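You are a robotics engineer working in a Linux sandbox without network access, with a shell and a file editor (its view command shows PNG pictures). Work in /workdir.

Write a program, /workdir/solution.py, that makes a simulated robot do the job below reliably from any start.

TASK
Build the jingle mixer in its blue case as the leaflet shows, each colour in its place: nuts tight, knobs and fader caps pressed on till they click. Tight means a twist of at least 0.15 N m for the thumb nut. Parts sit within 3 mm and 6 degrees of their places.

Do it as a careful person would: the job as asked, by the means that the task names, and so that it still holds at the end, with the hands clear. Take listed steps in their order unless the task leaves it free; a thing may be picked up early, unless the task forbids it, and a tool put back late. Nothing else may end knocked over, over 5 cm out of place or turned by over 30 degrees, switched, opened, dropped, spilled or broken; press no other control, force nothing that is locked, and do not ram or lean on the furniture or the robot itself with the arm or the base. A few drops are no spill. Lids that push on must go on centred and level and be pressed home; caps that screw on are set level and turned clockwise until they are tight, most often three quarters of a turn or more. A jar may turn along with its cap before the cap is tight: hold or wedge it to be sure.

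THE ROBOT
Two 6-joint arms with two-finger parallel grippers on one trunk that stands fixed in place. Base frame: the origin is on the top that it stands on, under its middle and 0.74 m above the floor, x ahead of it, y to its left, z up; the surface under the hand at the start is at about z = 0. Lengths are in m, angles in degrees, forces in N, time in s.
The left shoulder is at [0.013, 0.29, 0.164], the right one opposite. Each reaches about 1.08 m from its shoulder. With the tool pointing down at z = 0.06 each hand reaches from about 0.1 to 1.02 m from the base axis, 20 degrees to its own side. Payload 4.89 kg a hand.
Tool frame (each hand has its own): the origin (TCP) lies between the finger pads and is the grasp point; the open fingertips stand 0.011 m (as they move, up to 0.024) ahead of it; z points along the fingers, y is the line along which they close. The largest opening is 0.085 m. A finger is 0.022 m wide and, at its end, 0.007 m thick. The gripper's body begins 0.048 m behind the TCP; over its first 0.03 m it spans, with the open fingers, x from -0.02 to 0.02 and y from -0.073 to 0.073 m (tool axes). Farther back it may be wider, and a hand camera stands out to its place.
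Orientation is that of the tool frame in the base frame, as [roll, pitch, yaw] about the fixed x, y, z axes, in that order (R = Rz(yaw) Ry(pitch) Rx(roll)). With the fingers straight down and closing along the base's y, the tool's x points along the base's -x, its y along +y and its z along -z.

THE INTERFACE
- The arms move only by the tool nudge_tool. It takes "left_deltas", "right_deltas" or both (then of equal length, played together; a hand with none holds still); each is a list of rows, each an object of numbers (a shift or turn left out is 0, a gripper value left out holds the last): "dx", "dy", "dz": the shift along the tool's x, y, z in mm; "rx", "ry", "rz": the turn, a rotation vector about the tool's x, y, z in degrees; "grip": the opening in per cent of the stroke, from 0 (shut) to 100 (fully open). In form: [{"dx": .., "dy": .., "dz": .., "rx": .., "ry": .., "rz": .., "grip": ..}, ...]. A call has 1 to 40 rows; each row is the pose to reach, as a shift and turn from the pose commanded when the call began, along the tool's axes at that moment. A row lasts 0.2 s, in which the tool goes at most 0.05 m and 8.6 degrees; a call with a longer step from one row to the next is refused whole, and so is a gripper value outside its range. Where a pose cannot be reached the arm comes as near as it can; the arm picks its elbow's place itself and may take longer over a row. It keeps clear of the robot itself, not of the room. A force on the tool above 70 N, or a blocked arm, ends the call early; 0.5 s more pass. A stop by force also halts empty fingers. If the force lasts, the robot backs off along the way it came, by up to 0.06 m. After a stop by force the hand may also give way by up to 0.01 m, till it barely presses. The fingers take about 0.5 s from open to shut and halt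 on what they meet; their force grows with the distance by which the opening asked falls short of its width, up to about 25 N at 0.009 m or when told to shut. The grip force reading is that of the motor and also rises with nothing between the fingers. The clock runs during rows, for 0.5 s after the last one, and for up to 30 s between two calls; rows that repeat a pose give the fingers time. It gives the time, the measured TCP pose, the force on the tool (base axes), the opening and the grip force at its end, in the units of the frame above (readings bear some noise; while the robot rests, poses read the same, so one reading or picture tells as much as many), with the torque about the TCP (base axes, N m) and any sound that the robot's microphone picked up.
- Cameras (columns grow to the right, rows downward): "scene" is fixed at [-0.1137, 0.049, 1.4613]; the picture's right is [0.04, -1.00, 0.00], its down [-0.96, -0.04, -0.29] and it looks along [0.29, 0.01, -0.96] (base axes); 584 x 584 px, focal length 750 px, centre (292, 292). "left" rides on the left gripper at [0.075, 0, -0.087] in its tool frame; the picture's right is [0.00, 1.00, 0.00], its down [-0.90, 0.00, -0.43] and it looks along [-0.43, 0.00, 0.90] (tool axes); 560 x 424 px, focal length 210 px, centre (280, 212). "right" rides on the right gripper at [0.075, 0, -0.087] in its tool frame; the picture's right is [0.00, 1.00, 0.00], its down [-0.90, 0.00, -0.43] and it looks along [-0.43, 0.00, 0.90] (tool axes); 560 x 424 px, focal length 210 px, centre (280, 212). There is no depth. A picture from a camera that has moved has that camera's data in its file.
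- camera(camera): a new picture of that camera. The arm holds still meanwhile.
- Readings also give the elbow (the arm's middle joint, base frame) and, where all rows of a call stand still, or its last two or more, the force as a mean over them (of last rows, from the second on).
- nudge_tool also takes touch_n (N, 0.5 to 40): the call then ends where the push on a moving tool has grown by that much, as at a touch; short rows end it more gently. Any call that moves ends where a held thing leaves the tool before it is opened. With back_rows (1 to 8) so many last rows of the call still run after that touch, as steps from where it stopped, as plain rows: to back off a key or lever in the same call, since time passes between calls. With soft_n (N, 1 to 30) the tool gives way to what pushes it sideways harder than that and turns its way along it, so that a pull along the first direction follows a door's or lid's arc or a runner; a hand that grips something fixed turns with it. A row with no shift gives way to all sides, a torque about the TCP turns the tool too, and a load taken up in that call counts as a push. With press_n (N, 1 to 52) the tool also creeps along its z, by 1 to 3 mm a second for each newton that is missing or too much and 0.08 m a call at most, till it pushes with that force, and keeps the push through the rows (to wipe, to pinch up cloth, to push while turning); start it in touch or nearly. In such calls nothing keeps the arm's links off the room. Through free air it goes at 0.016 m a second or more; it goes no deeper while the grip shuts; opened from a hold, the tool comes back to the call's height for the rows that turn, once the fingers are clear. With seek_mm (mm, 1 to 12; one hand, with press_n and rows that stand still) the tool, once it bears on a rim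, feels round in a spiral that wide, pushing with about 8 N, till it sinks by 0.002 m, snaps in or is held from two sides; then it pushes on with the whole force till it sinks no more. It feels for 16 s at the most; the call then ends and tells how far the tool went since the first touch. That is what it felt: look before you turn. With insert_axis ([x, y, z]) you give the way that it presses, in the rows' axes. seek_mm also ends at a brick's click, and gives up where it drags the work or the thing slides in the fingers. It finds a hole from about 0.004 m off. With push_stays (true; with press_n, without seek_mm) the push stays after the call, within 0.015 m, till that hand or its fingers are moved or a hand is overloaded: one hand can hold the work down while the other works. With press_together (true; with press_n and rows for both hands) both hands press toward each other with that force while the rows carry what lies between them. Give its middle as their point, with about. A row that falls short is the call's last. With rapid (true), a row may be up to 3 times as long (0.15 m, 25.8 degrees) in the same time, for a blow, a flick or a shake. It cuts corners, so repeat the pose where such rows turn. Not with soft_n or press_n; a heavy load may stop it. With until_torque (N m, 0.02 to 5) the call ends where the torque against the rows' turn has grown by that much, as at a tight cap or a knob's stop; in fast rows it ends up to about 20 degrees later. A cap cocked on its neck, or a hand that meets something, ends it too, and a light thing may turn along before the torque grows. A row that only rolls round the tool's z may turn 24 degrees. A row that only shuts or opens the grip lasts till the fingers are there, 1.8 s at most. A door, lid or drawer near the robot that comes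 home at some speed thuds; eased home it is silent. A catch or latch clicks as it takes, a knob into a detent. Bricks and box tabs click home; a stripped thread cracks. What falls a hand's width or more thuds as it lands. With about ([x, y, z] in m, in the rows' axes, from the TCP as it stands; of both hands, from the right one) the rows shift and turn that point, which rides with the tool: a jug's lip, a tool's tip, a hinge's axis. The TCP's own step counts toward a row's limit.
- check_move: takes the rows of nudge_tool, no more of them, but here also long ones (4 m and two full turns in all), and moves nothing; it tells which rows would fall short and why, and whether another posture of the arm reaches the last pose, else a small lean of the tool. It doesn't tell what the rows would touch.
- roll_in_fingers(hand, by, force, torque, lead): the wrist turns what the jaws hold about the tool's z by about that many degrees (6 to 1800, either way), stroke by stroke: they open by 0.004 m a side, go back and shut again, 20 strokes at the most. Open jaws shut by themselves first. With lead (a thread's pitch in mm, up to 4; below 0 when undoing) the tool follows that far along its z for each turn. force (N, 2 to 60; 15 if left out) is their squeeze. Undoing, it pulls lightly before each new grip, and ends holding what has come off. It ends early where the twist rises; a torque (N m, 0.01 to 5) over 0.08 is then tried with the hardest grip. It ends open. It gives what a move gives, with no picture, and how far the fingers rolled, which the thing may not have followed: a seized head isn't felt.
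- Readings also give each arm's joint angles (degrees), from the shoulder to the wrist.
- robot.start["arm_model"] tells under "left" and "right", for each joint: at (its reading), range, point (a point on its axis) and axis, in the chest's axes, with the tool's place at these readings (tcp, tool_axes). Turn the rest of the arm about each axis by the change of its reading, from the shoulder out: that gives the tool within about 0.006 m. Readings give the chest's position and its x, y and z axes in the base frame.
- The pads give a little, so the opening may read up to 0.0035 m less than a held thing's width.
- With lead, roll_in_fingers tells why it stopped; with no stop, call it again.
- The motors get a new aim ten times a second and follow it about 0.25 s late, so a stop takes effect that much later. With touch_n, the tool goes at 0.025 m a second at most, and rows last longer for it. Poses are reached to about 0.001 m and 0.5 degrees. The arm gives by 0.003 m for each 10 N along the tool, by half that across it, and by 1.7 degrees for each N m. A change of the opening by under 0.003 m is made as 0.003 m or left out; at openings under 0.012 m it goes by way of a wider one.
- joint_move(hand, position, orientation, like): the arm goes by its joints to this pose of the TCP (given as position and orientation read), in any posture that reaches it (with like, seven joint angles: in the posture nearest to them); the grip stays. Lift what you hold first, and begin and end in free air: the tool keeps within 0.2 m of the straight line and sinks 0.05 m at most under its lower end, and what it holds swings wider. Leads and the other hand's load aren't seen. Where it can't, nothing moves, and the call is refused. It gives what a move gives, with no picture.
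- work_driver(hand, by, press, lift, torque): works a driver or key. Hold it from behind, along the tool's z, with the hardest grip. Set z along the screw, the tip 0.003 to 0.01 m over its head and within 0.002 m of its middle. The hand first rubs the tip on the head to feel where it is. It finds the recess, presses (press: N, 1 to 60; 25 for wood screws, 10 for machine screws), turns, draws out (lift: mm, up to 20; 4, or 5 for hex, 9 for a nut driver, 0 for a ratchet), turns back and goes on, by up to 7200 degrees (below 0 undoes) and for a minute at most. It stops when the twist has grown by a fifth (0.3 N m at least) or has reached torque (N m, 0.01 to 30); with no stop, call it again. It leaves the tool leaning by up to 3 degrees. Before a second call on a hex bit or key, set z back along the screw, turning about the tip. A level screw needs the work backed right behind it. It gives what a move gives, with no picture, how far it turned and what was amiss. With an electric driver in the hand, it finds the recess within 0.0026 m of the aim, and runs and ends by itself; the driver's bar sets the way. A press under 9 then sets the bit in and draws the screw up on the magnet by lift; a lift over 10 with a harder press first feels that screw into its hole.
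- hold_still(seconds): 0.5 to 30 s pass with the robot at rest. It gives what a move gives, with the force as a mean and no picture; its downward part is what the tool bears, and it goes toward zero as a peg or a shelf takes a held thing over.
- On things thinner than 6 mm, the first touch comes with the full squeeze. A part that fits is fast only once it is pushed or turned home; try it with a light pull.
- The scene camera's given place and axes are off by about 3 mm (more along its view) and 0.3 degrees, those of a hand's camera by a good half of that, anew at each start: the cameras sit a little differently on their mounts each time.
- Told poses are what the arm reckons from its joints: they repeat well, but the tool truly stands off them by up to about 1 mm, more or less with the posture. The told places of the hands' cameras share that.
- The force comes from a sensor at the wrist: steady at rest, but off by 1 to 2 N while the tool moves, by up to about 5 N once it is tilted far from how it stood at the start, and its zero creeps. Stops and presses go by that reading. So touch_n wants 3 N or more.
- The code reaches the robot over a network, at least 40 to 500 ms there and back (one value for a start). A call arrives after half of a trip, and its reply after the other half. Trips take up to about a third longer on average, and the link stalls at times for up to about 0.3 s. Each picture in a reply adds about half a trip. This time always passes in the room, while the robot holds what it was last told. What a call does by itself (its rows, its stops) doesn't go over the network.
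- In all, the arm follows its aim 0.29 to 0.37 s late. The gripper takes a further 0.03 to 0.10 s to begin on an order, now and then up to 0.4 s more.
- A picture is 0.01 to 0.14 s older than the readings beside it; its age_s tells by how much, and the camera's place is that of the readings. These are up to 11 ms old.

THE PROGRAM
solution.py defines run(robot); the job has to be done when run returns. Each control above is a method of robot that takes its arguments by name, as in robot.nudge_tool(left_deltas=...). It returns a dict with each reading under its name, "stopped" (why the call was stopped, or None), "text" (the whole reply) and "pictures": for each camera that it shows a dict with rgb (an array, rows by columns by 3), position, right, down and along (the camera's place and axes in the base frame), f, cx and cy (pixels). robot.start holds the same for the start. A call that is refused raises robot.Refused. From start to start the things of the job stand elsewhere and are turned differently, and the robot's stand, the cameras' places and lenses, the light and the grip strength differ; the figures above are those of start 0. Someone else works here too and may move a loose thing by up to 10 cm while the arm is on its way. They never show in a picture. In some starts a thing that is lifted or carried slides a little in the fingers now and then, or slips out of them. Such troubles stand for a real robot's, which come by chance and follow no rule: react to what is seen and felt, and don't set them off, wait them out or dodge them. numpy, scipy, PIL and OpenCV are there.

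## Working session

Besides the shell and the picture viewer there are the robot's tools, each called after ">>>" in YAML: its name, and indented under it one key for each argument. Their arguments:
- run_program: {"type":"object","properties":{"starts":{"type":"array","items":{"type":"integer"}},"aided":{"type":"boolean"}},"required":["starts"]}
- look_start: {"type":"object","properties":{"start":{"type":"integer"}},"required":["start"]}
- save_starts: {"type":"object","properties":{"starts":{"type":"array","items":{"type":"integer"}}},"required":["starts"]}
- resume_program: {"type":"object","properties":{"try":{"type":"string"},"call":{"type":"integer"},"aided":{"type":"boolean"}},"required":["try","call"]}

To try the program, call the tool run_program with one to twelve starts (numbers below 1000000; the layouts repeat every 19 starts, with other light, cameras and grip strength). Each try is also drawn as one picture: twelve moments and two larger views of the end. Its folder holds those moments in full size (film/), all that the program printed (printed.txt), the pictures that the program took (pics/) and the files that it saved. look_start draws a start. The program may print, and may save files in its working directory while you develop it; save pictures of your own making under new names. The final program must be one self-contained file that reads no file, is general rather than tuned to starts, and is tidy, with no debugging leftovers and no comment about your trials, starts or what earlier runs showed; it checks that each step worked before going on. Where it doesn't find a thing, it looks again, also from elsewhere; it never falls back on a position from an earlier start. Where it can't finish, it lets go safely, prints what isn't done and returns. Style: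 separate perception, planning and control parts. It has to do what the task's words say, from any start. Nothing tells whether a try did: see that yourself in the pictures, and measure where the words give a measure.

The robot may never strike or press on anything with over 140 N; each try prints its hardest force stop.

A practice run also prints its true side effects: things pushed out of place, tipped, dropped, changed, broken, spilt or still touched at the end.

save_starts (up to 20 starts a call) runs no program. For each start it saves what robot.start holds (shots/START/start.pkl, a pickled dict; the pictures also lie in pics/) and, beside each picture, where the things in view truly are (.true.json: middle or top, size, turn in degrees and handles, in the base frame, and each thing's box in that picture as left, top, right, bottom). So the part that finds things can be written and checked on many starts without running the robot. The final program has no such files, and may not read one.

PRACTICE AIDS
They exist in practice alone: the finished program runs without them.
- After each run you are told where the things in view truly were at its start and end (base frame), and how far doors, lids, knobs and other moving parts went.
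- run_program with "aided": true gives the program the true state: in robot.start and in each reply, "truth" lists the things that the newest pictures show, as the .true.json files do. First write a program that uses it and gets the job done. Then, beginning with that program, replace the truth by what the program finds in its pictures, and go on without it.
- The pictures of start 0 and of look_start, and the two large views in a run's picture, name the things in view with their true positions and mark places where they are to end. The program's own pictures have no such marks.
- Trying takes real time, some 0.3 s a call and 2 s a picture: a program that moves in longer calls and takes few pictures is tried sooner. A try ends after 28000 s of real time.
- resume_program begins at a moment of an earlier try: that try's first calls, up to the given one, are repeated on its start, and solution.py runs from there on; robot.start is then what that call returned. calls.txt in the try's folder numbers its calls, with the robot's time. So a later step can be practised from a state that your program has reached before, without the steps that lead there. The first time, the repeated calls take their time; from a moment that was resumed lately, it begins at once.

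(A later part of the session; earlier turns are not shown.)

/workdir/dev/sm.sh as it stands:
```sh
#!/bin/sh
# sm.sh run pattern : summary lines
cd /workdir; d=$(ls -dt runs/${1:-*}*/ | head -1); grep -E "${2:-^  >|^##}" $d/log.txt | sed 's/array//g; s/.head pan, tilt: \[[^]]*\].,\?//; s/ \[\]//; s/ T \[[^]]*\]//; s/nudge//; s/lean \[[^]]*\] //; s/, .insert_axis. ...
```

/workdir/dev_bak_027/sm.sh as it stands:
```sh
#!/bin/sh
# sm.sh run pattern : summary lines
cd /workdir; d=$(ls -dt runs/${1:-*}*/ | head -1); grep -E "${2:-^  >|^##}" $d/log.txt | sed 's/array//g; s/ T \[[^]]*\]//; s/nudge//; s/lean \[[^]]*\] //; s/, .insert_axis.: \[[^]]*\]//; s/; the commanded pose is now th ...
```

>>> run_program:
  starts: [51,52,53,54,55,56,58,59,61,62,64,66]
  aided: true

```text
start 51: the program ran to its end; ended at 955 s after 537 calls; force stops 0; side effects: none; picture: runs/030_start51/film.png
truly, at the start (base frame, m): circuit board middle [0.315, 0.425, 0.032], turned -90.0 degrees; front panel middle [0.51, 0.425, 0.029], turned -90.0 degrees; green jingle pad middle [0.435, -0.222, 0.015], turned -90.0 degrees; orange jingle pad middle [0.323, -0.19, 0.015], turned -94.0 degrees; purple jingle pad middle [0.435, -0.286, 0.015], turned -90.0 degrees; white jingle pad middle [0.435, -0.158, 0.015], turned -90.0 degrees; thumb nut middle [0.375, -0.094, 0.011], turned -90.0 degrees; thumb nut middle [0.418, -0.082, 0.011], turned -8.0 degrees; thumb nut middle [0.385, -0.191, 0.011], turned -139.0 degrees; thumb nut middle [0.375, -0.286, 0.011], turned -90.0 degrees; red knob middle [0.318, -0.09, 0.014], turned -90.0 degrees; red knob middle [0.318, -0.24, 0.014], turned -90.0 degrees; blue knob middle [0.485, -0.236, 0.01], turned -30.0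 degrees; blue knob middle [0.242, -0.067, 0.014], turned -67.0 degrees; yellow knob middle [0.365, -0.141, 0.014], turned -121.0 degrees; yellow knob middle [0.318, -0.29, 0.014], turned -90.0 degrees
truly, at the end (base frame, m): circuit board middle [0.321, 0.11, 0.036], turned -90.0 degrees; front panel middle [0.32, 0.109, 0.047], turned -90.0 degrees; green jingle pad middle [0.317, 0.07, 0.034], turned -179.0 degrees; orange jingle pad middle [0.317, 0.028, 0.034], turned 90.0 degrees; purple jingle pad middle [0.274, 0.07, 0.034], turned -180.0 degrees; white jingle pad middle [0.275, 0.028, 0.034], turned 0.0 degrees; thumb nut middle [0.388, -0.008, 0.044], turned -137.0 degrees; thumb nut middle [0.253, 0.226, 0.044], turned -29.0 degrees; thumb nut middle [0.387, 0.226, 0.044], turned -131.0 degrees; thumb nut middle [0.254, -0.008, 0.044], turned -82.0 degrees; red knob middle [0.37, 0.19, 0.048], turned 150.0 degrees; red knob middle [0.33, 0.19, 0.048], turned -18.0 degrees; blue knob middle [0.33, 0.152, 0.048], turned 60.0 degrees; blue knob middle [0.37, 0.152, 0.048], turned -32.0 degrees; yellow knob middle [0.371, 0.114, 0.048], turned -91.0 degrees; yellow knob middle [0.331, 0.114, 0.048], turned -44.0 degrees
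Setback: the pad has slid in the fingers.
Setback: the pad has slid in the fingers.
The mixer is built.

start 52: the program ran to its end; ended at 1065 s after 493 calls; force stops 0; side effects: none; picture: runs/030_start52/film.png
truly, at the start (base frame, m): circuit board middle [0.265, 0.325, 0.032], turned -90.0 degrees; front panel middle [0.523, 0.324, 0.029], turned -47.0 degrees; green jingle pad middle [0.461, -0.312, 0.011], turned -104.0 degrees; orange jingle pad middle [0.385, -0.194, 0.015], turned -90.0 degrees; purple jingle pad middle [0.385, -0.386, 0.015], turned -90.0 degrees; white jingle pad middle [0.394, -0.256, 0.015], turned 109.0 degrees; thumb nut middle [0.325, -0.194, 0.011], turned -90.0 degrees; thumb nut middle [0.338, -0.271, 0.011], turned 175.0 degrees; thumb nut middle [0.325, -0.322, 0.011], turned -90.0 degrees; thumb nut middle [0.325, -0.386, 0.011], turned -90.0 degrees; red knob middle [0.268, -0.19, 0.014], turned -90.0 degrees; red knob middle [0.363, -0.344, 0.014], turned 157.0 degrees; blue knob middle [0.268, -0.29, 0.014], turned -90.0 degrees; blue knob middle [0.191, -0.169, 0.014], turned 73.0 degrees; yellow knob middle [0.297, -0.252, 0.014], turned -156.0 degrees; yellow knob middle [0.268, -0.39, 0.014], turned -90.0 degrees
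truly, at the end (base frame, m): circuit board middle [0.268, 0.01, 0.036], turned -90.0 degrees; front panel middle [0.268, 0.01, 0.047], turned -90.0 degrees; green jingle pad middle [0.264, -0.03, 0.034], turned 90.0 degrees; orange jingle pad middle [0.265, -0.072, 0.034], turned -180.0 degrees; purple jingle pad middle [0.222, -0.03, 0.034], turned 1.0 degrees; white jingle pad middle [0.222, -0.072, 0.034], turned 0.0 degrees; thumb nut middle [0.201, 0.126, 0.044], turned -12.0 degrees; thumb nut middle [0.335, -0.108, 0.044], turned 12.0 degrees; thumb nut middle [0.335, 0.126, 0.044], turned -85.0 degrees; thumb nut middle [0.201, -0.108, 0.044], turned 154.0 degrees; red knob middle [0.318, 0.09, 0.048], turned -30.0 degrees; red knob middle [0.278, 0.09, 0.048], turned -127.0 degrees; blue knob middle [0.318, 0.052, 0.048], turned -46.0 degrees; blue knob middle [0.278, 0.052, 0.048], turned 103.0 degrees; yellow knob middle [0.278, 0.014, 0.048], turned -126.0 degrees; yellow knob middle [0.318, 0.014, 0.048], turned -60.0 degrees
The mixer is built.

start 53: the program ran to its end; ended at 1184 s after 550 calls; force stops 0; side effects: none; picture: runs/030_start53/film.png
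truly, at the start (base frame, m): circuit board middle [0.258, 0.451, 0.032], turned -93.0 degrees; front panel middle [0.51, 0.428, 0.029], turned -177.0 degrees; green jingle pad middle [0.414, -0.272, 0.011], turned -9.0 degrees; orange jingle pad middle [0.22, -0.216, 0.015], turned 24.0 degrees; purple jingle pad middle [0.335, -0.286, 0.015], turned -90.0 degrees; white jingle pad middle [0.345, -0.127, 0.015], turned 86.0 degrees; thumb nut middle [0.275, -0.094, 0.011], turned -90.0 degrees; thumb nut middle [0.375, -0.041, 0.007], turned -123.0 degrees; thumb nut middle [0.275, -0.222, 0.011], turned -90.0 degrees; thumb nut middle [0.275, -0.286, 0.011], turned -90.0 degrees; red knob middle [0.23, -0.069, 0.014], turned 156.0 degrees; red knob middle [0.405, -0.224, 0.01], turned -75.0 degrees; blue knob middle [0.327, -0.205, 0.014], turned -180.0 degrees; blue knob middle [-0.032, -0.094, 0.01], turned 0.0 degrees; yellow knob middle [0.218, -0.14, 0.014], turned -90.0 degrees; yellow knob middle [0.218, -0.29, 0.014], turned -90.0 degrees
truly, at the end (base frame, m): circuit board middle [0.219, 0.108, 0.036], turned -90.0 degrees; front panel middle [0.219, 0.108, 0.047], turned -90.0 degrees; green jingle pad middle [0.215, 0.068, 0.034], turned -180.0 degrees; orange jingle pad middle [0.215, 0.026, 0.034], turned -90.0 degrees; purple jingle pad middle [0.173, 0.068, 0.034], turned 90.0 degrees; white jingle pad middle [0.173, 0.026, 0.034], turned -90.0 degrees; thumb nut middle [0.153, 0.226, 0.044], turned -7.0 degrees; thumb nut middle [0.286, -0.008, 0.044], turned 175.0 degrees; thumb nut middle [0.287, 0.226, 0.044], turned -83.0 degrees; thumb nut middle [0.152, -0.008, 0.044], turned 40.0 degrees; red knob middle [0.269, 0.188, 0.048],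 turned 129.0 degrees; red knob middle [0.229, 0.188, 0.048], turned 0.0 degrees; blue knob middle [0.269, 0.15, 0.048], turned -152.0 degrees; blue knob middle [0.229, 0.15, 0.048], turned 27.0 degrees; yellow knob middle [0.269, 0.112, 0.048], turned -63.0 degrees; yellow knob middle [0.229, 0.112, 0.048], turned -63.0 degrees
Setback: the fingers met something beside the pad.
Setback: the mixer is no longer where it was.
The mixer is built.

start 54: the program ran to its end; ended at 529 s after 330 calls; force stops 0; side effects: none; picture: runs/030_start54/film.png
truly, at the start (base frame, m): circuit board middle [0.265, 0.375, 0.032], turned -90.0 degrees; front panel middle [0.519, 0.364, 0.029], turned 128.0 degrees; green jingle pad middle [0.4, -0.258, 0.015], turned -151.0 degrees; orange jingle pad middle [0.38, -0.129, 0.015], turned -99.0 degrees; purple jingle pad middle [0.385, -0.336, 0.015], turned -90.0 degrees; white jingle pad middle [0.386, -0.19, 0.015], turned 82.0 degrees; thumb nut middle [0.323, -0.186, 0.011], turned 147.0 degrees; thumb nut middle [0.283, -0.137, 0.011], turned 11.0 degrees; thumb nut middle [0.338, -0.244, 0.011], turned 67.0 degrees; thumb nut middle [0.325, -0.336, 0.011], turned -90.0 degrees; red knob middle [0.458, -0.279, 0.01], turned 164.0 degrees; red knob middle [0.268, -0.29, 0.014], turned -90.0 degrees; blue knob middle [0.268, -0.24, 0.014], turned -90.0 degrees; blue knob middle [0.082, -0.166, 0.01], turned -72.0 degrees; yellow knob middle [0.274, -0.181, 0.014], turned -143.0 degrees; yellow knob middle [0.268, -0.34, 0.014], turned -90.0 degrees
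truly, at the end (base frame, m): circuit board middle [0.269, 0.059, 0.036], turned -90.0 degrees; front panel middle [0.27, 0.061, 0.047], turned -90.0 degrees; green jingle pad middle [0.265, 0.019, 0.034], turned 90.0 degrees; orange jingle pad middle [0.266, -0.023, 0.034], turned 90.0 degrees; purple jingle pad middle [0.223, 0.019, 0.034], turned -90.0 degrees; white jingle pad middle [0.223, -0.023, 0.034], turned 0.0 degrees; thumb nut middle [0.323, -0.186, 0.011], turned 147.0 degrees; thumb nut middle [0.283, -0.137, 0.011], turned 11.0 degrees; thumb nut middle [0.338, -0.244, 0.011], turned 67.0 degrees; thumb nut middle [0.325, -0.336, 0.011], turned -90.0 degrees; red knob middle [0.458, -0.279, 0.01], turned 164.0 degrees; red knob middle [0.268, -0.29, 0.014], turned -90.0 degrees; blue knob middle [0.268, -0.24, 0.014], turned -90.0 degrees; blue knob middle [0.082, -0.166, 0.01], turned -72.0 degrees; yellow knob middle [0.274, -0.181, 0.014], turned -143.0 degrees; yellow knob middle [0.268, -0.34, 0.014], turned -90.0 degrees
Setback: the circuit board does not lie flat in its place.
Setback: the circuit board does not lie flat in its place.
Setback: the circuit board does not lie flat in its place.
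Setback: the front panel does not lie flat in its place.
Setback: the case was not found.
Setback: the case was not found.
Setback: the case was not found.
Setback: the case was not found.
Setback: the case was not found.
Stopped, because the case was not found. Not done: the front panel; the thumb nuts; the knobs; the fader caps.

start 55: the program ran to its end; ended at 906 s after 478 calls; force stops 0; side effects: none; picture: runs/030_start55/film.png
truly, at the start (base frame, m): circuit board middle [0.321, 0.399, 0.032], turned -92.0 degrees; front panel middle [0.589, 0.382, 0.029], turned -113.0 degrees; green jingle pad middle [0.428, -0.288, 0.015], turned 174.0 degrees; orange jingle pad middle [0.435, -0.144, 0.015], turned -90.0 degrees; purple jingle pad middle [0.435, -0.336, 0.015], turned -90.0 degrees; white jingle pad middle [0.435, -0.208, 0.015], turned -90.0 degrees; thumb nut middle [0.379, -0.183, 0.011], turned 140.0 degrees; thumb nut middle [0.515, -0.315, 0.007], turned -116.0 degrees; thumb nut middle [0.366, -0.256, 0.011], turned -64.0 degrees; thumb nut middle [0.375, -0.336, 0.011], turned -90.0 degrees; red knob middle [0.318, -0.14, 0.014], turned -90.0 degrees; red knob middle [0.318, -0.29, 0.014], turned -90.0 degrees; blue knob middle [0.318, -0.24, 0.014], turned -90.0 degrees; blue knob middle [0.266, -0.188, 0.014], turned 119.0 degrees; yellow knob middle [0.318, -0.19, 0.014], turned -90.0 degrees; yellow knob middle [0.318, -0.34, 0.014], turned -90.0 degrees
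truly, at the end (base frame, m): circuit board middle [0.318, 0.061, 0.036], turned -91.0 degrees; front panel middle [0.317, 0.06, 0.047], turned -91.0 degrees; green jingle pad middle [0.313, 0.021, 0.034], turned -1.0 degrees; orange jingle pad middle [0.313, -0.021, 0.034], turned 179.0 degrees; purple jingle pad middle [0.271, 0.022, 0.034], turned -91.0 degrees; white jingle pad middle [0.271, -0.02, 0.034], turned 179.0 degrees; thumb nut middle [0.252, 0.178, 0.044], turned -165.0 degrees; thumb nut middle [0.249, -0.056, 0.044], turned -135.0 degrees; thumb nut middle [0.383, -0.058, 0.044], turned -87.0 degrees; thumb nut middle [0.386, 0.176, 0.044], turned -81.0 degrees; red knob middle [0.369, 0.14, 0.048], turned -31.0 degrees; red knob middle [0.329, 0.14, 0.048], turned -20.0 degrees; blue knob middle [0.328, 0.102, 0.048], turned -63.0 degrees; blue knob middle [0.368, 0.102, 0.048], turned 130.0 degrees; yellow knob middle [0.368, 0.064, 0.048], turned -76.0 degrees; yellow knob middle [0.328, 0.064, 0.048], turned -46.0 degrees
The mixer is built.

start 56: the program ran to its end; ended at 1126 s after 594 calls; force stops 0; side effects: none; picture: runs/030_start56/film.png
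truly, at the start (base frame, m): circuit board middle [0.271, 0.382, 0.032], turned -91.0 degrees; front panel middle [0.553, 0.383, 0.027], turned -106.0 degrees; green jingle pad middle [0.373, -0.26, 0.015], turned -167.0 degrees; orange jingle pad middle [0.385, -0.144, 0.015], turned -90.0 degrees; purple jingle pad middle [0.385, -0.336, 0.015], turned -90.0 degrees; white jingle pad middle [0.403, -0.082, 0.011], turned -9.0 degrees; thumb nut middle [0.303, -0.121, 0.011], turned 14.0 degrees; thumb nut middle [0.387, -0.189, 0.011], turned 163.0 degrees; thumb nut middle [0.325, -0.272, 0.011], turned -90.0 degrees; thumb nut middle [0.325, -0.336, 0.011], turned -90.0 degrees; red knob middle [0.458, -0.273, 0.01], turned 137.0 degrees; red knob middle [0.274, -0.304, 0.014], turned 157.0 degrees; blue knob middle [0.268, -0.24, 0.014], turned -90.0 degrees; blue knob middle [0.124, -0.096, 0.01], turned -83.0 degrees; yellow knob middle [0.316, -0.221, 0.014], turned 105.0 degrees; yellow knob middle [0.268, -0.34, 0.014], turned -90.0 degrees
truly, at the end (base frame, m): circuit board middle [0.269, 0.058, 0.036], turned -90.0 degrees; front panel middle [0.268, 0.057, 0.047], turned -90.0 degrees; green jingle pad middle [0.265, 0.018, 0.034], turned 90.0 degrees; orange jingle pad middle [0.265, -0.024, 0.034], turned -90.0 degrees; purple jingle pad middle [0.223, 0.018, 0.034], turned -90.0 degrees; white jingle pad middle [0.223, -0.024, 0.034], turned 90.0 degrees; thumb nut middle [0.337, 0.175, 0.044], turned 16.0 degrees; thumb nut middle [0.203, 0.175, 0.044], turned -45.0 degrees; thumb nut middle [0.202, -0.059, 0.044], turned -86.0 degrees; thumb nut middle [0.336, -0.059, 0.044], turned -82.0 degrees; red knob middle [0.28, 0.138, 0.048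], turned -150.0 degrees; red knob middle [0.32, 0.138, 0.048], turned -111.0 degrees; blue knob middle [0.319, 0.1, 0.048], turned -29.0 degrees; blue knob middle [0.282, -0.179, 0.014], turned 119.0 degrees; yellow knob middle [0.319, 0.062, 0.048], turned 135.0 degrees; yellow knob middle [0.268, -0.34, 0.014], turned -90.0 degrees
Setback: the mixer is no longer where it was.
Setback: the mixer is no longer where it was.
Setback: the mixer is no longer where it was.
Setback: the mixer is no longer where it was.
Setback: the mixer is no longer where it was.
Setback: the mixer is no longer where it was.
Setback: the mixer is no longer where it was.
Setback: the mixer is no longer where it was.
Setback: the mixer is no longer where it was.
Setback: the mixer is no longer where it was.
Setback: the mixer is no longer where it was.
Stopped, because the mixer is no longer where it was. Not done: the knobs; the fader caps.

start 58: the program ran to its end; ended at 1139 s after 590 calls; force stops 0; side effects: none; picture: runs/030_start58/film.png
truly, at the start (base frame, m): circuit board middle [0.334, 0.431, 0.032], turned -86.0 degrees; front panel middle [0.593, 0.41, 0.027], turned -4.0 degrees; green jingle pad middle [0.435, -0.222, 0.015], turned -90.0 degrees; orange jingle pad middle [0.439, -0.033, 0.011], turned 0.0 degrees; purple jingle pad middle [0.435, -0.286, 0.015], turned -90.0 degrees; white jingle pad middle [0.435, -0.158, 0.015], turned -90.0 degrees; thumb nut middle [0.375, -0.094, 0.011], turned -90.0 degrees; thumb nut middle [0.335, -0.071, 0.011], turned -16.0 degrees; thumb nut middle [0.373, -0.203, 0.011], turned 170.0 degrees; thumb nut middle [0.375, -0.286, 0.011], turned -90.0 degrees; red knob middle [0.485, -0.106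, 0.01], turned 69.0 degrees; red knob middle [0.336, -0.218, 0.014], turned 89.0 degrees; blue knob middle [0.508, -0.258, 0.01], turned -171.0 degrees; blue knob middle [0.248, -0.127, 0.014], turned 29.0 degrees; yellow knob middle [0.318, -0.14, 0.014], turned -90.0 degrees; yellow knob middle [0.318, -0.29, 0.014], turned -90.0 degrees
truly, at the end (base frame, m): circuit board middle [0.319, 0.11, 0.036], turned -90.0 degrees; front panel middle [0.319, 0.111, 0.047], turned -90.0 degrees; green jingle pad middle [0.315, 0.07, 0.034], turned -180.0 degrees; orange jingle pad middle [0.315, 0.028, 0.034], turned 0.0 degrees; purple jingle pad middle [0.273, 0.07, 0.034], turned -90.0 degrees; white jingle pad middle [0.273, 0.028, 0.034], turned -180.0 degrees; thumb nut middle [0.252, 0.227, 0.044], turned -15.0 degrees; thumb nut middle [0.386, 0.227, 0.044], turned -14.0 degrees; thumb nut middle [0.386, -0.007, 0.044], turned 160.0 degrees; thumb nut middle [0.252, -0.007, 0.044], turned -145.0 degrees; red knob middle [0.329, 0.19, 0.048], turned 160.0 degrees; red knob middle [0.369, 0.19, 0.048], turned 134.0 degrees; blue knob middle [0.329, 0.152, 0.048], turned -142.0 degrees; blue knob middle [0.369, 0.152, 0.048], turned 103.0 degrees; yellow knob middle [0.369, 0.114, 0.048], turned -61.0 degrees; yellow knob middle [0.329, 0.114, 0.048], turned -45.0 degrees
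Setback: the mixer is no longer where it was.
Setback: the mixer is no longer where it was.
Setback: the mixer is no longer where it was.
Setback: the mixer is no longer where it was.
The mixer is built.

start 59: the program ran to its end; ended at 995 s after 507 calls; force stops 0; side effects: none; picture: runs/030_start59/film.png
truly, at the start (base frame, m): circuit board middle [0.315, 0.425, 0.032], turned -90.0 degrees; front panel middle [0.562, 0.428, 0.029], turned -7.0 degrees; green jingle pad middle [0.376, -0.229, 0.015], turned 50.0 degrees; orange jingle pad middle [0.45, -0.108, 0.015], turned -20.0 degrees; purple jingle pad middle [0.435, -0.286, 0.015], turned -90.0 degrees; white jingle pad middle [0.32, -0.24, 0.015], turned -93.0 degrees; thumb nut middle [0.375, -0.094, 0.011], turned -90.0 degrees; thumb nut middle [0.36, -0.162, 0.011], turned -94.0 degrees; thumb nut middle [0.463, -0.041, 0.007], turned 134.0 degrees; thumb nut middle [0.375, -0.286, 0.011], turned -90.0 degrees; red knob middle [0.318, -0.09, 0.014], turned -90.0 degrees; red knob middle [0.429, -0.223, 0.014], turned -73.0 degrees; blue knob middle [0.318, -0.19, 0.014], turned -90.0 degrees; blue knob middle [0.184, -0.108, 0.01], turned -20.0 degrees; yellow knob middle [0.492, -0.265, 0.01], turned -71.0 degrees; yellow knob middle [0.318, -0.29, 0.014], turned -90.0 degrees
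truly, at the end (base frame, m): circuit board middle [0.32, 0.11, 0.036], turned -90.0 degrees; front panel middle [0.32, 0.109, 0.047], turned -90.0 degrees; green jingle pad middle [0.316, 0.07, 0.034], turned -90.0 degrees; orange jingle pad middle [0.317, 0.027, 0.034], turned -90.0 degrees; purple jingle pad middle [0.275, 0.07, 0.034], turned -90.0 degrees; white jingle pad middle [0.274, 0.027, 0.034], turned -180.0 degrees; thumb nut middle [0.253, 0.227, 0.044], turned -11.0 degrees; thumb nut middle [0.387, -0.008, 0.044], turned -81.0 degrees; thumb nut middle [0.253, -0.007, 0.044], turned 171.0 degrees; thumb nut middle [0.387, 0.226, 0.044], turned -70.0 degrees; red knob middle [0.37, 0.19, 0.048], turned -30.0 degrees; red knob middle [0.33, 0.19, 0.048], turned 25.0 degrees; blue knob middle [0.37, 0.152, 0.048], turned -60.0 degrees; blue knob middle [0.33, 0.152, 0.048], turned 11.0 degrees; yellow knob middle [0.33, 0.114, 0.048], turned -27.0 degrees; yellow knob middle [0.37, 0.114, 0.048], turned -45.0 degrees
Setback: the thumb nut has slid in the fingers.
The mixer is built.

start 61: the program ran to its end; ended at 1169 s after 547 calls; force stops 0; side effects: none; picture: runs/030_start61/film.png
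truly, at the start (base frame, m): circuit board middle [0.265, 0.375, 0.032], turned -90.0 degrees; front panel middle [0.497, 0.391, 0.029], turned 62.0 degrees; green jingle pad middle [0.385, -0.272, 0.015], turned -90.0 degrees; orange jingle pad middle [0.378, -0.13, 0.015], turned 76.0 degrees; purple jingle pad middle [0.385, -0.336, 0.015], turned -90.0 degrees; white jingle pad middle [0.385, -0.208, 0.015], turned -90.0 degrees; thumb nut middle [0.312, -0.132, 0.011], turned -95.0 degrees; thumb nut middle [0.325, -0.208, 0.011], turned -90.0 degrees; thumb nut middle [0.465, -0.259, 0.007], turned -137.0 degrees; thumb nut middle [0.325, -0.336, 0.011], turned -90.0 degrees; red knob middle [0.268, -0.14, 0.014], turned -90.0 degrees; red knob middle [0.335, -0.283, 0.014], turned -62.0 degrees; blue knob middle [0.28, -0.273, 0.014], turned -144.0 degrees; yellow knob middle [0.268, -0.19, 0.014], turned -90.0 degrees; yellow knob middle [0.268, -0.34, 0.014], turned -90.0 degrees; red fader cap middle [0.211, -0.261, 0.012], turned -15.0 degrees
truly, at the end (base frame, m): circuit board middle [0.27, 0.059, 0.036], turned -90.0 degrees; front panel middle [0.27, 0.059, 0.047], turned -90.0 degrees; green jingle pad middle [0.267, 0.018, 0.034], turned 180.0 degrees; orange jingle pad middle [0.267, -0.024, 0.034], turned 180.0 degrees; purple jingle pad middle [0.224, 0.018, 0.034], turned 90.0 degrees; white jingle pad middle [0.224, -0.024, 0.034], turned 90.0 degrees; thumb nut middle [0.203, 0.176, 0.044], turned -117.0 degrees; thumb nut middle [0.336, -0.058, 0.044], turned -93.0 degrees; thumb nut middle [0.337, 0.176, 0.044], turned -174.0 degrees; thumb nut middle [0.202, -0.058, 0.044], turned -81.0 degrees; red knob middle [0.32, 0.139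, 0.048], turned -30.0 degrees; red knob middle [0.28, 0.139, 0.048], turned 17.0 degrees; blue knob middle [0.28, 0.101, 0.048], turned -114.0 degrees; yellow knob middle [0.32, 0.063, 0.048], turned -62.0 degrees; yellow knob middle [0.28, 0.063, 0.048], turned -62.0 degrees; red fader cap middle [0.218, 0.139, 0.046], turned -90.0 degrees
Setback: the pad did not go on.
Setback: the pad did not go on.
Setback: the left arm was stopped: stopped in row 10 (left hand): the held thing left the tool; the commanded pose is now the measured one.
The mixer is built.

start 62: the program ran to its end; ended at 988 s after 509 calls; force stops 0; side effects: none; picture: runs/030_start62/film.png
truly, at the start (base frame, m): circuit board middle [0.265, 0.425, 0.032], turned -90.0 degrees; front panel middle [0.46, 0.425, 0.029], turned -90.0 degrees; green jingle pad middle [0.385, -0.222, 0.015], turned -90.0 degrees; orange jingle pad middle [0.394, -0.099, 0.015], turned 14.0 degrees; purple jingle pad middle [0.385, -0.286, 0.015], turned -90.0 degrees; white jingle pad middle [0.385, -0.158, 0.015], turned -90.0 degrees; thumb nut middle [0.325, -0.094, 0.011], turned -90.0 degrees; thumb nut middle [0.459, -0.233, 0.007], turned -114.0 degrees; thumb nut middle [0.342, -0.205, 0.011], turned 92.0 degrees; thumb nut middle [0.325, -0.286, 0.011], turned -90.0 degrees; red knob middle [0.268, -0.09, 0.014], turned -90.0 degrees; red knob middle [0.286, -0.214, 0.014], turned -17.0 degrees; blue knob middle [0.331, -0.142, 0.014], turned 90.0 degrees; blue knob middle [0.125, -0.126, 0.01], turned -78.0 degrees; yellow knob middle [0.268, -0.14, 0.014], turned -90.0 degrees; yellow knob middle [0.268, -0.29, 0.014], turned -90.0 degrees
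truly, at the end (base frame, m): circuit board middle [0.269, 0.108, 0.036], turned -90.0 degrees; front panel middle [0.269, 0.109, 0.047], turned -90.0 degrees; green jingle pad middle [0.265, 0.069, 0.034], turned -180.0 degrees; orange jingle pad middle [0.265, 0.027, 0.034], turned -90.0 degrees; purple jingle pad middle [0.223, 0.068, 0.034], turned 90.0 degrees; white jingle pad middle [0.224, 0.027, 0.034], turned 90.0 degrees; thumb nut middle [0.203, 0.226, 0.044], turned -63.0 degrees; thumb nut middle [0.203, -0.008, 0.044], turned -115.0 degrees; thumb nut middle [0.337, -0.008, 0.044], turned -65.0 degrees; thumb nut middle [0.337, 0.226, 0.044], turned -134.0 degrees; red knob middle [0.319, 0.189, 0.048], turned -30.0 degrees; red knob middle [0.279, 0.188, 0.048], turned 65.0 degrees; blue knob middle [0.319, 0.151, 0.048], turned 116.0 degrees; blue knob middle [0.279, 0.15, 0.048], turned -49.0 degrees; yellow knob middle [0.319, 0.113, 0.048], turned -64.0 degrees; yellow knob middle [0.279, 0.112, 0.048], turned 1.0 degrees
Setback: the pad has slid in the fingers.
The mixer is built.

start 64: the program ran to its end; ended at 213 s after 121 calls; force stops 6, the hardest at 74 N; side effects: mixer pad orange is still touched; picture: runs/030_start64/film.png
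truly, at the start (base frame, m): circuit board middle [0.227, 0.473, 0.032], turned -94.0 degrees; front panel middle [0.473, 0.428, 0.028], turned -8.0 degrees; green jingle pad middle [0.411, -0.204, 0.011], turned 97.0 degrees; orange jingle pad middle [0.335, -0.094, 0.015], turned -90.0 degrees; purple jingle pad middle [0.335, -0.286, 0.015], turned -90.0 degrees; white jingle pad middle [0.335, -0.158, 0.015], turned -90.0 degrees; thumb nut middle [0.354, -0.232, 0.011], turned 162.0 degrees; thumb nut middle [0.35, -0.039, 0.007], turned 40.0 degrees; thumb nut middle [0.275, -0.222, 0.011], turned -90.0 degrees; thumb nut middle [0.275, -0.286, 0.011], turned -90.0 degrees; red knob middle [0.268, -0.096, 0.014], turned -67.0 degrees; red knob middle [0.278, -0.159, 0.014], turned 75.0 degrees; blue knob middle [0.217, -0.228, 0.014], turned -179.0 degrees; blue knob middle [0.138, -0.105, 0.014], turned -161.0 degrees; yellow knob middle [0.312, -0.216, 0.014], turned 168.0 degrees; yellow knob middle [0.218, -0.29, 0.014], turned -90.0 degrees
truly, at the end (base frame, m): circuit board middle [0.311, -0.018, 0.049], turned -85.0 degrees; front panel middle [0.473, 0.428, 0.028], turned -8.0 degrees; green jingle pad middle [0.311, -0.058, 0.051], turned 5.0 degrees; orange jingle pad middle [0.319, -0.101, 0.183], turned -179.0 degrees; purple jingle pad middle [0.398, -0.383, 0.015], turned -87.0 degrees; white jingle pad middle [0.391, -0.254, 0.015], turned -86.0 degrees; thumb nut middle [0.411, -0.324, 0.011], turned 167.0 degrees; thumb nut middle [0.411, -0.062, 0.007], turned -111.0 degrees; thumb nut middle [0.332, -0.32, 0.011], turned -88.0 degrees; thumb nut middle [0.335, -0.385, 0.011], turned -89.0 degrees; red knob middle [0.319, -0.196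, 0.014], turned -65.0 degrees; red knob middle [0.333, -0.257, 0.014], turned 79.0 degrees; blue knob middle [0.272, -0.328, 0.014], turned -178.0 degrees; blue knob middle [0.193, -0.21, 0.014], turned -155.0 degrees; yellow knob middle [0.37, -0.313, 0.014], turned 172.0 degrees; yellow knob middle [0.278, -0.393, 0.014], turned -89.0 degrees
Setback: the pad did not go on.
Setback: the right arm was stopped: stopped in row 12 (right hand): the force on the tool passed its limit at 70 N (the readings are from after the stop); the commanded pose is now the measured one.
Setback: the right arm was stopped: stopped in row 9 (right hand): the force on the tool passed its limit at 71 N (the readings are from after the stop); the commanded pose is now the measured one.
Setback: the right arm was stopped: stopped in row 8 (right hand): the force on the tool passed its limit at 71 N (the readings are from after the stop); the commanded pose is now the measured one.
Setback: the right arm was stopped: stopped in row 8 (right hand): the force on the tool passed its limit at 72 N (the readings are from after the stop); the commanded pose is now the measured one.
Setback: the right arm was stopped: stopped in row 8 (right hand): the force on the tool passed its limit at 74 N (the readings are from after the stop); the commanded pose is now the measured one.
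Stopped, because the right arm was stopped: stopped in row 8 (right hand): the force on the tool passed its limit at 74 N (the readings are from after the stop); the commanded pose is now the measured one. Not done: the jingle pads; the front panel; the thumb nuts; the knobs; the fader caps.
While letting go: the right arm was stopped: stopped in row 8 (right hand): the force on the tool passed its limit at 74 N (the readings are from after the stop); the commanded pose is now the measured one.

start 66: the program ran to its end; ended at 1088 s after 585 calls; force stops 0; side effects: none; picture: runs/030_start66/film.png
truly, at the start (base frame, m): circuit board middle [0.265, 0.375, 0.032], turned -90.0 degrees; front panel middle [0.549, 0.382, 0.027], turned 114.0 degrees; green jingle pad middle [0.385, -0.272, 0.015], turned -90.0 degrees; orange jingle pad middle [0.447, -0.29, 0.011], turned 71.0 degrees; purple jingle pad middle [0.385, -0.336, 0.015], turned -90.0 degrees; white jingle pad middle [0.379, -0.217, 0.015], turned 0.0 degrees; thumb nut middle [0.316, -0.22, 0.011], turned -146.0 degrees; thumb nut middle [0.373, -0.142, 0.011], turned -22.0 degrees; thumb nut middle [0.341, -0.29, 0.011], turned 5.0 degrees; thumb nut middle [0.325, -0.336, 0.011], turned -90.0 degrees; red knob middle [0.436, -0.238, 0.01], turned -13.0 degrees; red knob middle [0.283, -0.29, 0.014], turned 99.0 degrees; blue knob middle [0.268, -0.24, 0.014], turned -90.0 degrees; blue knob middle [0.232, -0.137, 0.014], turned 83.0 degrees; yellow knob middle [0.268, -0.19, 0.014], turned -90.0 degrees; yellow knob middle [0.268, -0.34, 0.014], turned -90.0 degrees
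truly, at the end (base frame, m): circuit board middle [0.267, 0.053, 0.036], turned -91.0 degrees; front panel middle [0.267, 0.054, 0.047], turned -90.0 degrees; green jingle pad middle [0.262, 0.014, 0.034], turned 89.0 degrees; orange jingle pad middle [0.262, -0.029, 0.034], turned -91.0 degrees; purple jingle pad middle [0.22, 0.013, 0.034], turned -91.0 degrees; white jingle pad middle [0.22, -0.029, 0.034], turned -91.0 degrees; thumb nut middle [0.333, -0.064, 0.044], turned -153.0 degrees; thumb nut middle [0.201, 0.171, 0.044], turned -2.0 degrees; thumb nut middle [0.335, 0.17, 0.044], turned -6.0 degrees; thumb nut middle [0.199, -0.063, 0.044], turned -53.0 degrees; red knob middle [0.278, 0.133, 0.048], turned 76.0 degrees; red knob middle [0.318, 0.132, 0.048], turned 143.0 degrees; blue knob middle [0.277, 0.095, 0.048], turned -62.0 degrees; blue knob middle [0.317, 0.094, 0.048], turned 68.0 degrees; yellow knob middle [0.317, 0.056, 0.048], turned -76.0 degrees; yellow knob middle [0.277, 0.057, 0.048], turned -61.0 degrees
Setback: the pad has slid in the fingers.
Setback: the pad did not go on.
Setback: the thumb nut did not go on.
Setback: the mixer is no longer where it was.
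The mixer is built.
```

```bash
cd /workdir; dev/sm.sh 030_start64 '.' 210 | sed -n '/^7[0-9] /,$p' | head -90
```

```text
70 camera left
 > measure_hold ('[219.4 111.3 23. ] yaw -89.78 tilt 0.10', [('circuit board', [0.22, 0.111], -90.0, 0, [0.02, 0.051])])
71 t118/87 l [239.3 115.2 58.8] yaw -0.6 F [0.3, 0.0, 1.4] w 17.9 0.0 
72 t120/88 l [271.1 116.1 129.8] yaw -0.6 F [-0.4, -0.2, 0.6] w 17.9 0.0 
73 t122/89 l [259.5 110.5 150.4] yaw -0.1 F [0.3, -0.2, -0.6] w 85.3 0.0 
74 camera left
75 t125/91 l [379.6 400. 250.4] yaw -0.2 F [-0.6, -0.5, -0.2] w 85.3 0.1 
76 t129/93 l [191.9 840.2 349.3] yaw 59.8 F [0.3, -0.6, 0.1] w 85.3 0.1 
77 check every row is in reach
78 t133/95 r [258.4 110.8 153.4] yaw 0.0 F [0.2, -0.6, 0.7] w 85.3 0.1 
79 camera right
 > note_deck (True, '[219.6 110.4 0. ] yaw -89.86')
80 check every row is in reach
81 t138/98 r [ 411.2 -204.1 75.7] yaw 97.6 F [0.4, -0.2, 0.4] w 45.2 0.0 
82 camera right
 > note_parts (10, 16)
 > approach ('green', 'pad', '[ 410.4 -204.2 0. ] yaw 7.64', 1.0, True, [('green jingle pad', [0.411, -0.204], 97.0, 0, [0.0, 0.022])])
83 t140/100 r [ 410.5 -204.5 56.1] yaw 97.6 F [0.2, -0.2, 0.4] w 40.0 0.2 
84 t142/101 r {'touch_n': 4.5} [ 410.5 -204.6 33.6] yaw 97.6 F [0.4, -0.2, 0.5] w 40.0 0.1 
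85 t144/102 r [ 410.6 -204.6 33.8] yaw 97.6 F [0.3, -0.1, 0.9] w 26.0 32.8 
86 check right hand would fall short: row 6, 7, 8 (row 6: joint 6 at its end (1 is at the shoulder); short by 0.007 m a
87 check right hand would fall short: row 7, 8, 9 (row 7: joint 6 at its end (1 is at the shoulder); short by 0.008 m a
88 check right hand would fall short: row 7, 8, 9 (row 7: joint 6 at its end (1 is at the shoulder); short by 0.005 m a
89 check every row is in reach
90 t150/107 r [215.4 70.2 75.6] yaw 0.1 F [0.2, -0.2, 0.5] w 26.0 32.8 
91 camera right
 > held_shift ('pad', ([-0.56, 0. , 33.8 ]), -0.2, [(([-0.1, -0.2, -0.2]), 0)])
 > note_deck (True, '[219.3 110.3 0. ] yaw -89.96')
92 t152/110 r [215. 70.1 63.1] yaw 0.1 F [0.0, -0.2, 0.7] w 26.0 32.4 
93 t154/112 r {'touch_n': 4.5} [215. 70.3 56.6] yaw 0.2 F [0.3, -0.4, 1.0] w 26.0 32.6 ['stop 6 (right hand): TOUCH']
 > offer (22.8, ([0.25, 0.03, 0.4 ]))
94 t155/113 r [215. 70.3 56.5] yaw 0.2 F [0.2, -0.6, 0.7] w 30.7 0.1 
95 t157/114 r [214.8 70.3 114.2] yaw 0.2 F [0.2, -0.3, -0.3] w 30.7 0.0 
96 camera right
 > note_deck (True, '[219.4 110.5 0. ] yaw -89.85')
 > shows_filled (True, (([-0.39, 0.43, 0. ]), 0.2, 0.74, [('green jingle pad', [0.216, 0.07], 0.0, 0, [0.023, 0.045])]))
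97 check every row is in reach
98 t160/116 r [333. -94.8 80.3] yaw -0.3 F [-0.1, -0.1, 0.6] w 44.7 0.0 
99 camera right
 > note_parts (11, 15)
 > approach ('orange', 'pad', '[334.3 -94.3 4. ] yaw -0.01', 1.0, True, [('orange jingle pad', [0.335, -0.094], -90.0, 0, [0.004, 0.026])])
100 t163/119 r [334.7 -94.2 59.1] yaw -0.4 F [0.5, -0.1, 0.6] w 39.5 0.0 
101 t164/120 r {'touch_n': 4.5} [334.7 -94.2 37.3] yaw -0.4 F [0.2, -0.4, 0.8] w 39.5 0.1 
102 t166/121 r [334.6 -94.2 37.6] yaw -0.4 F [0.2, -0.2, 1.4] w 26.0 32.8 
103 check every row is in reach
104 t171/126 r [216.4 28.9 74.5] yaw -90.1 F [0.0, -0.1, 0.3] w 26.0 32.6 
105 camera right
 > held_shift ('pad', ([ 0.37, -0. , 33.6 ]), 0.6, [(([-0.3, -0.4, 3.9]), 1)])
 > note_deck (True, '[219.3 110.6 0. ] yaw -89.84')
106 t173/129 r [215.7 27.7 63.3] yaw -90.1 F [0.6, 1.0, 2.6] w 26.0 32.6 
107 t174/130 r {'touch_n': 4.5} [215.6 27.8 63.2] yaw -90.1 F [0.3, 0.7, 1.1] w 26.0 32.9 ['stop 3 (right hand): TOUCH']
 > offer (29.6, ([0.15, 0.08, 7.2 ]))
108 t192/152 r {'press_n': 8, 'seek_mm': 3} [217.8 26.4 60.4] yaw -88.3 F [-1.6, -0.5, 9.0] w 26.0 33.4 ['the right tool went since the first touch: [0.0021, -0.0016, 0.0]']
## Setback: the pad did not go on.
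109 check every row is in reach
110 t195/160 r [316.5 -99.2 74.6] yaw -87.8 F [-1.9, 0.3, 2.7] w 26.5 32.8 ['stops so far: 1, the hardest at 70 N', 'stop 12 (right hand): the force on the tool passed its limit at 70 N (the readings are from a
## Setback: the right arm was stopped: stopped in row 12 (right hand): the force on the tool passed its limit at 70 N (the readings are from after the stop).
111 check every row is in reach
112 t198/163 r [320.2 -98.8 76.6] yaw -88.2 F [-0.3, 1.2, 5.4] w 26.5 32.3 ['stops so far: 2, the hardest at 71 N', 'stop 9 (right hand): the force on the tool passed its limit at 71 N (the readings are from af
## Setback: the right arm was stopped: stopped in row 9 (right hand): the force on the tool passed its limit at 71 N (the readings are from after the stop).
113 check every row is in reach
114 t201/167 r [319.8 -99.2 76.5] yaw -88.5 F [-0.6, 0.8, 4.2] w 26.5 32.7 ['stops so far: 3, the hardest at 71 N', 'stop 8 (right hand): the force on the tool passed its limit at 71 N (the readings are from af
## Setback: the right arm was stopped: stopped in row 8 (right hand): the force on the tool passed its limit at 71 N (the readings are from after the stop).
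115 check every row is in reach
116 t204/170 r [ 320.8 -100.9 77.3] yaw -88.7 F [0.1, 0.8, 6.2] w 26.0 33.0 ['stops so far: 4, the hardest at 72 N', 'stop 8 (right hand): the force on the tool passed its limit at 72 N (the readings are from a
## Setback: the right arm was stopped: stopped in row 8 (right hand): the force on the tool passed its limit at 72 N (the readings are from after the stop).
117 check every row is in reach
118 t207/173 r [ 319.9 -100.5 77.3] yaw -88.8 F [-0.4, 0.3, 5.4] w 26.0 32.7 ['stops so far: 5, the hardest at 74 N', 'stop 8 (right hand): the force on the tool passed its limit at 74 N (the readings are from 
## Setback: the right arm was stopped: stopped in row 8 (right hand): the force on the tool passed its limit at 74 N (the readings are from after the stop).
## Stopped, because the right arm was stopped: stopped in row 8 (right hand): the force on the tool passed its limit at 74 N (the readings are from after the stop). Not done: the jingle pads; the front panel; t
119 check every row is in reach
120 t210/177 r [ 320.3 -100.4 77.3] yaw -89.0 F [0.0, 1.4, 4.5] w 26.0 32.9 ['stops so far: 6, the hardest at 74 N', 'stop 8 (right hand): the force on the tool passed its limit at 74 N (the readings are from a
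## While letting go: the right arm was stopped: stopped in row 8 (right hand): the force on the tool passed its limit at 74 N (the readings are from after the stop).
121 t213/179 r [ 318.4 -100.2 198.9] yaw -89.1 F [0.5, -0.4, -0.2] w 26.0 33.3 ['stops so far: 6, the hardest at 74 N']
```

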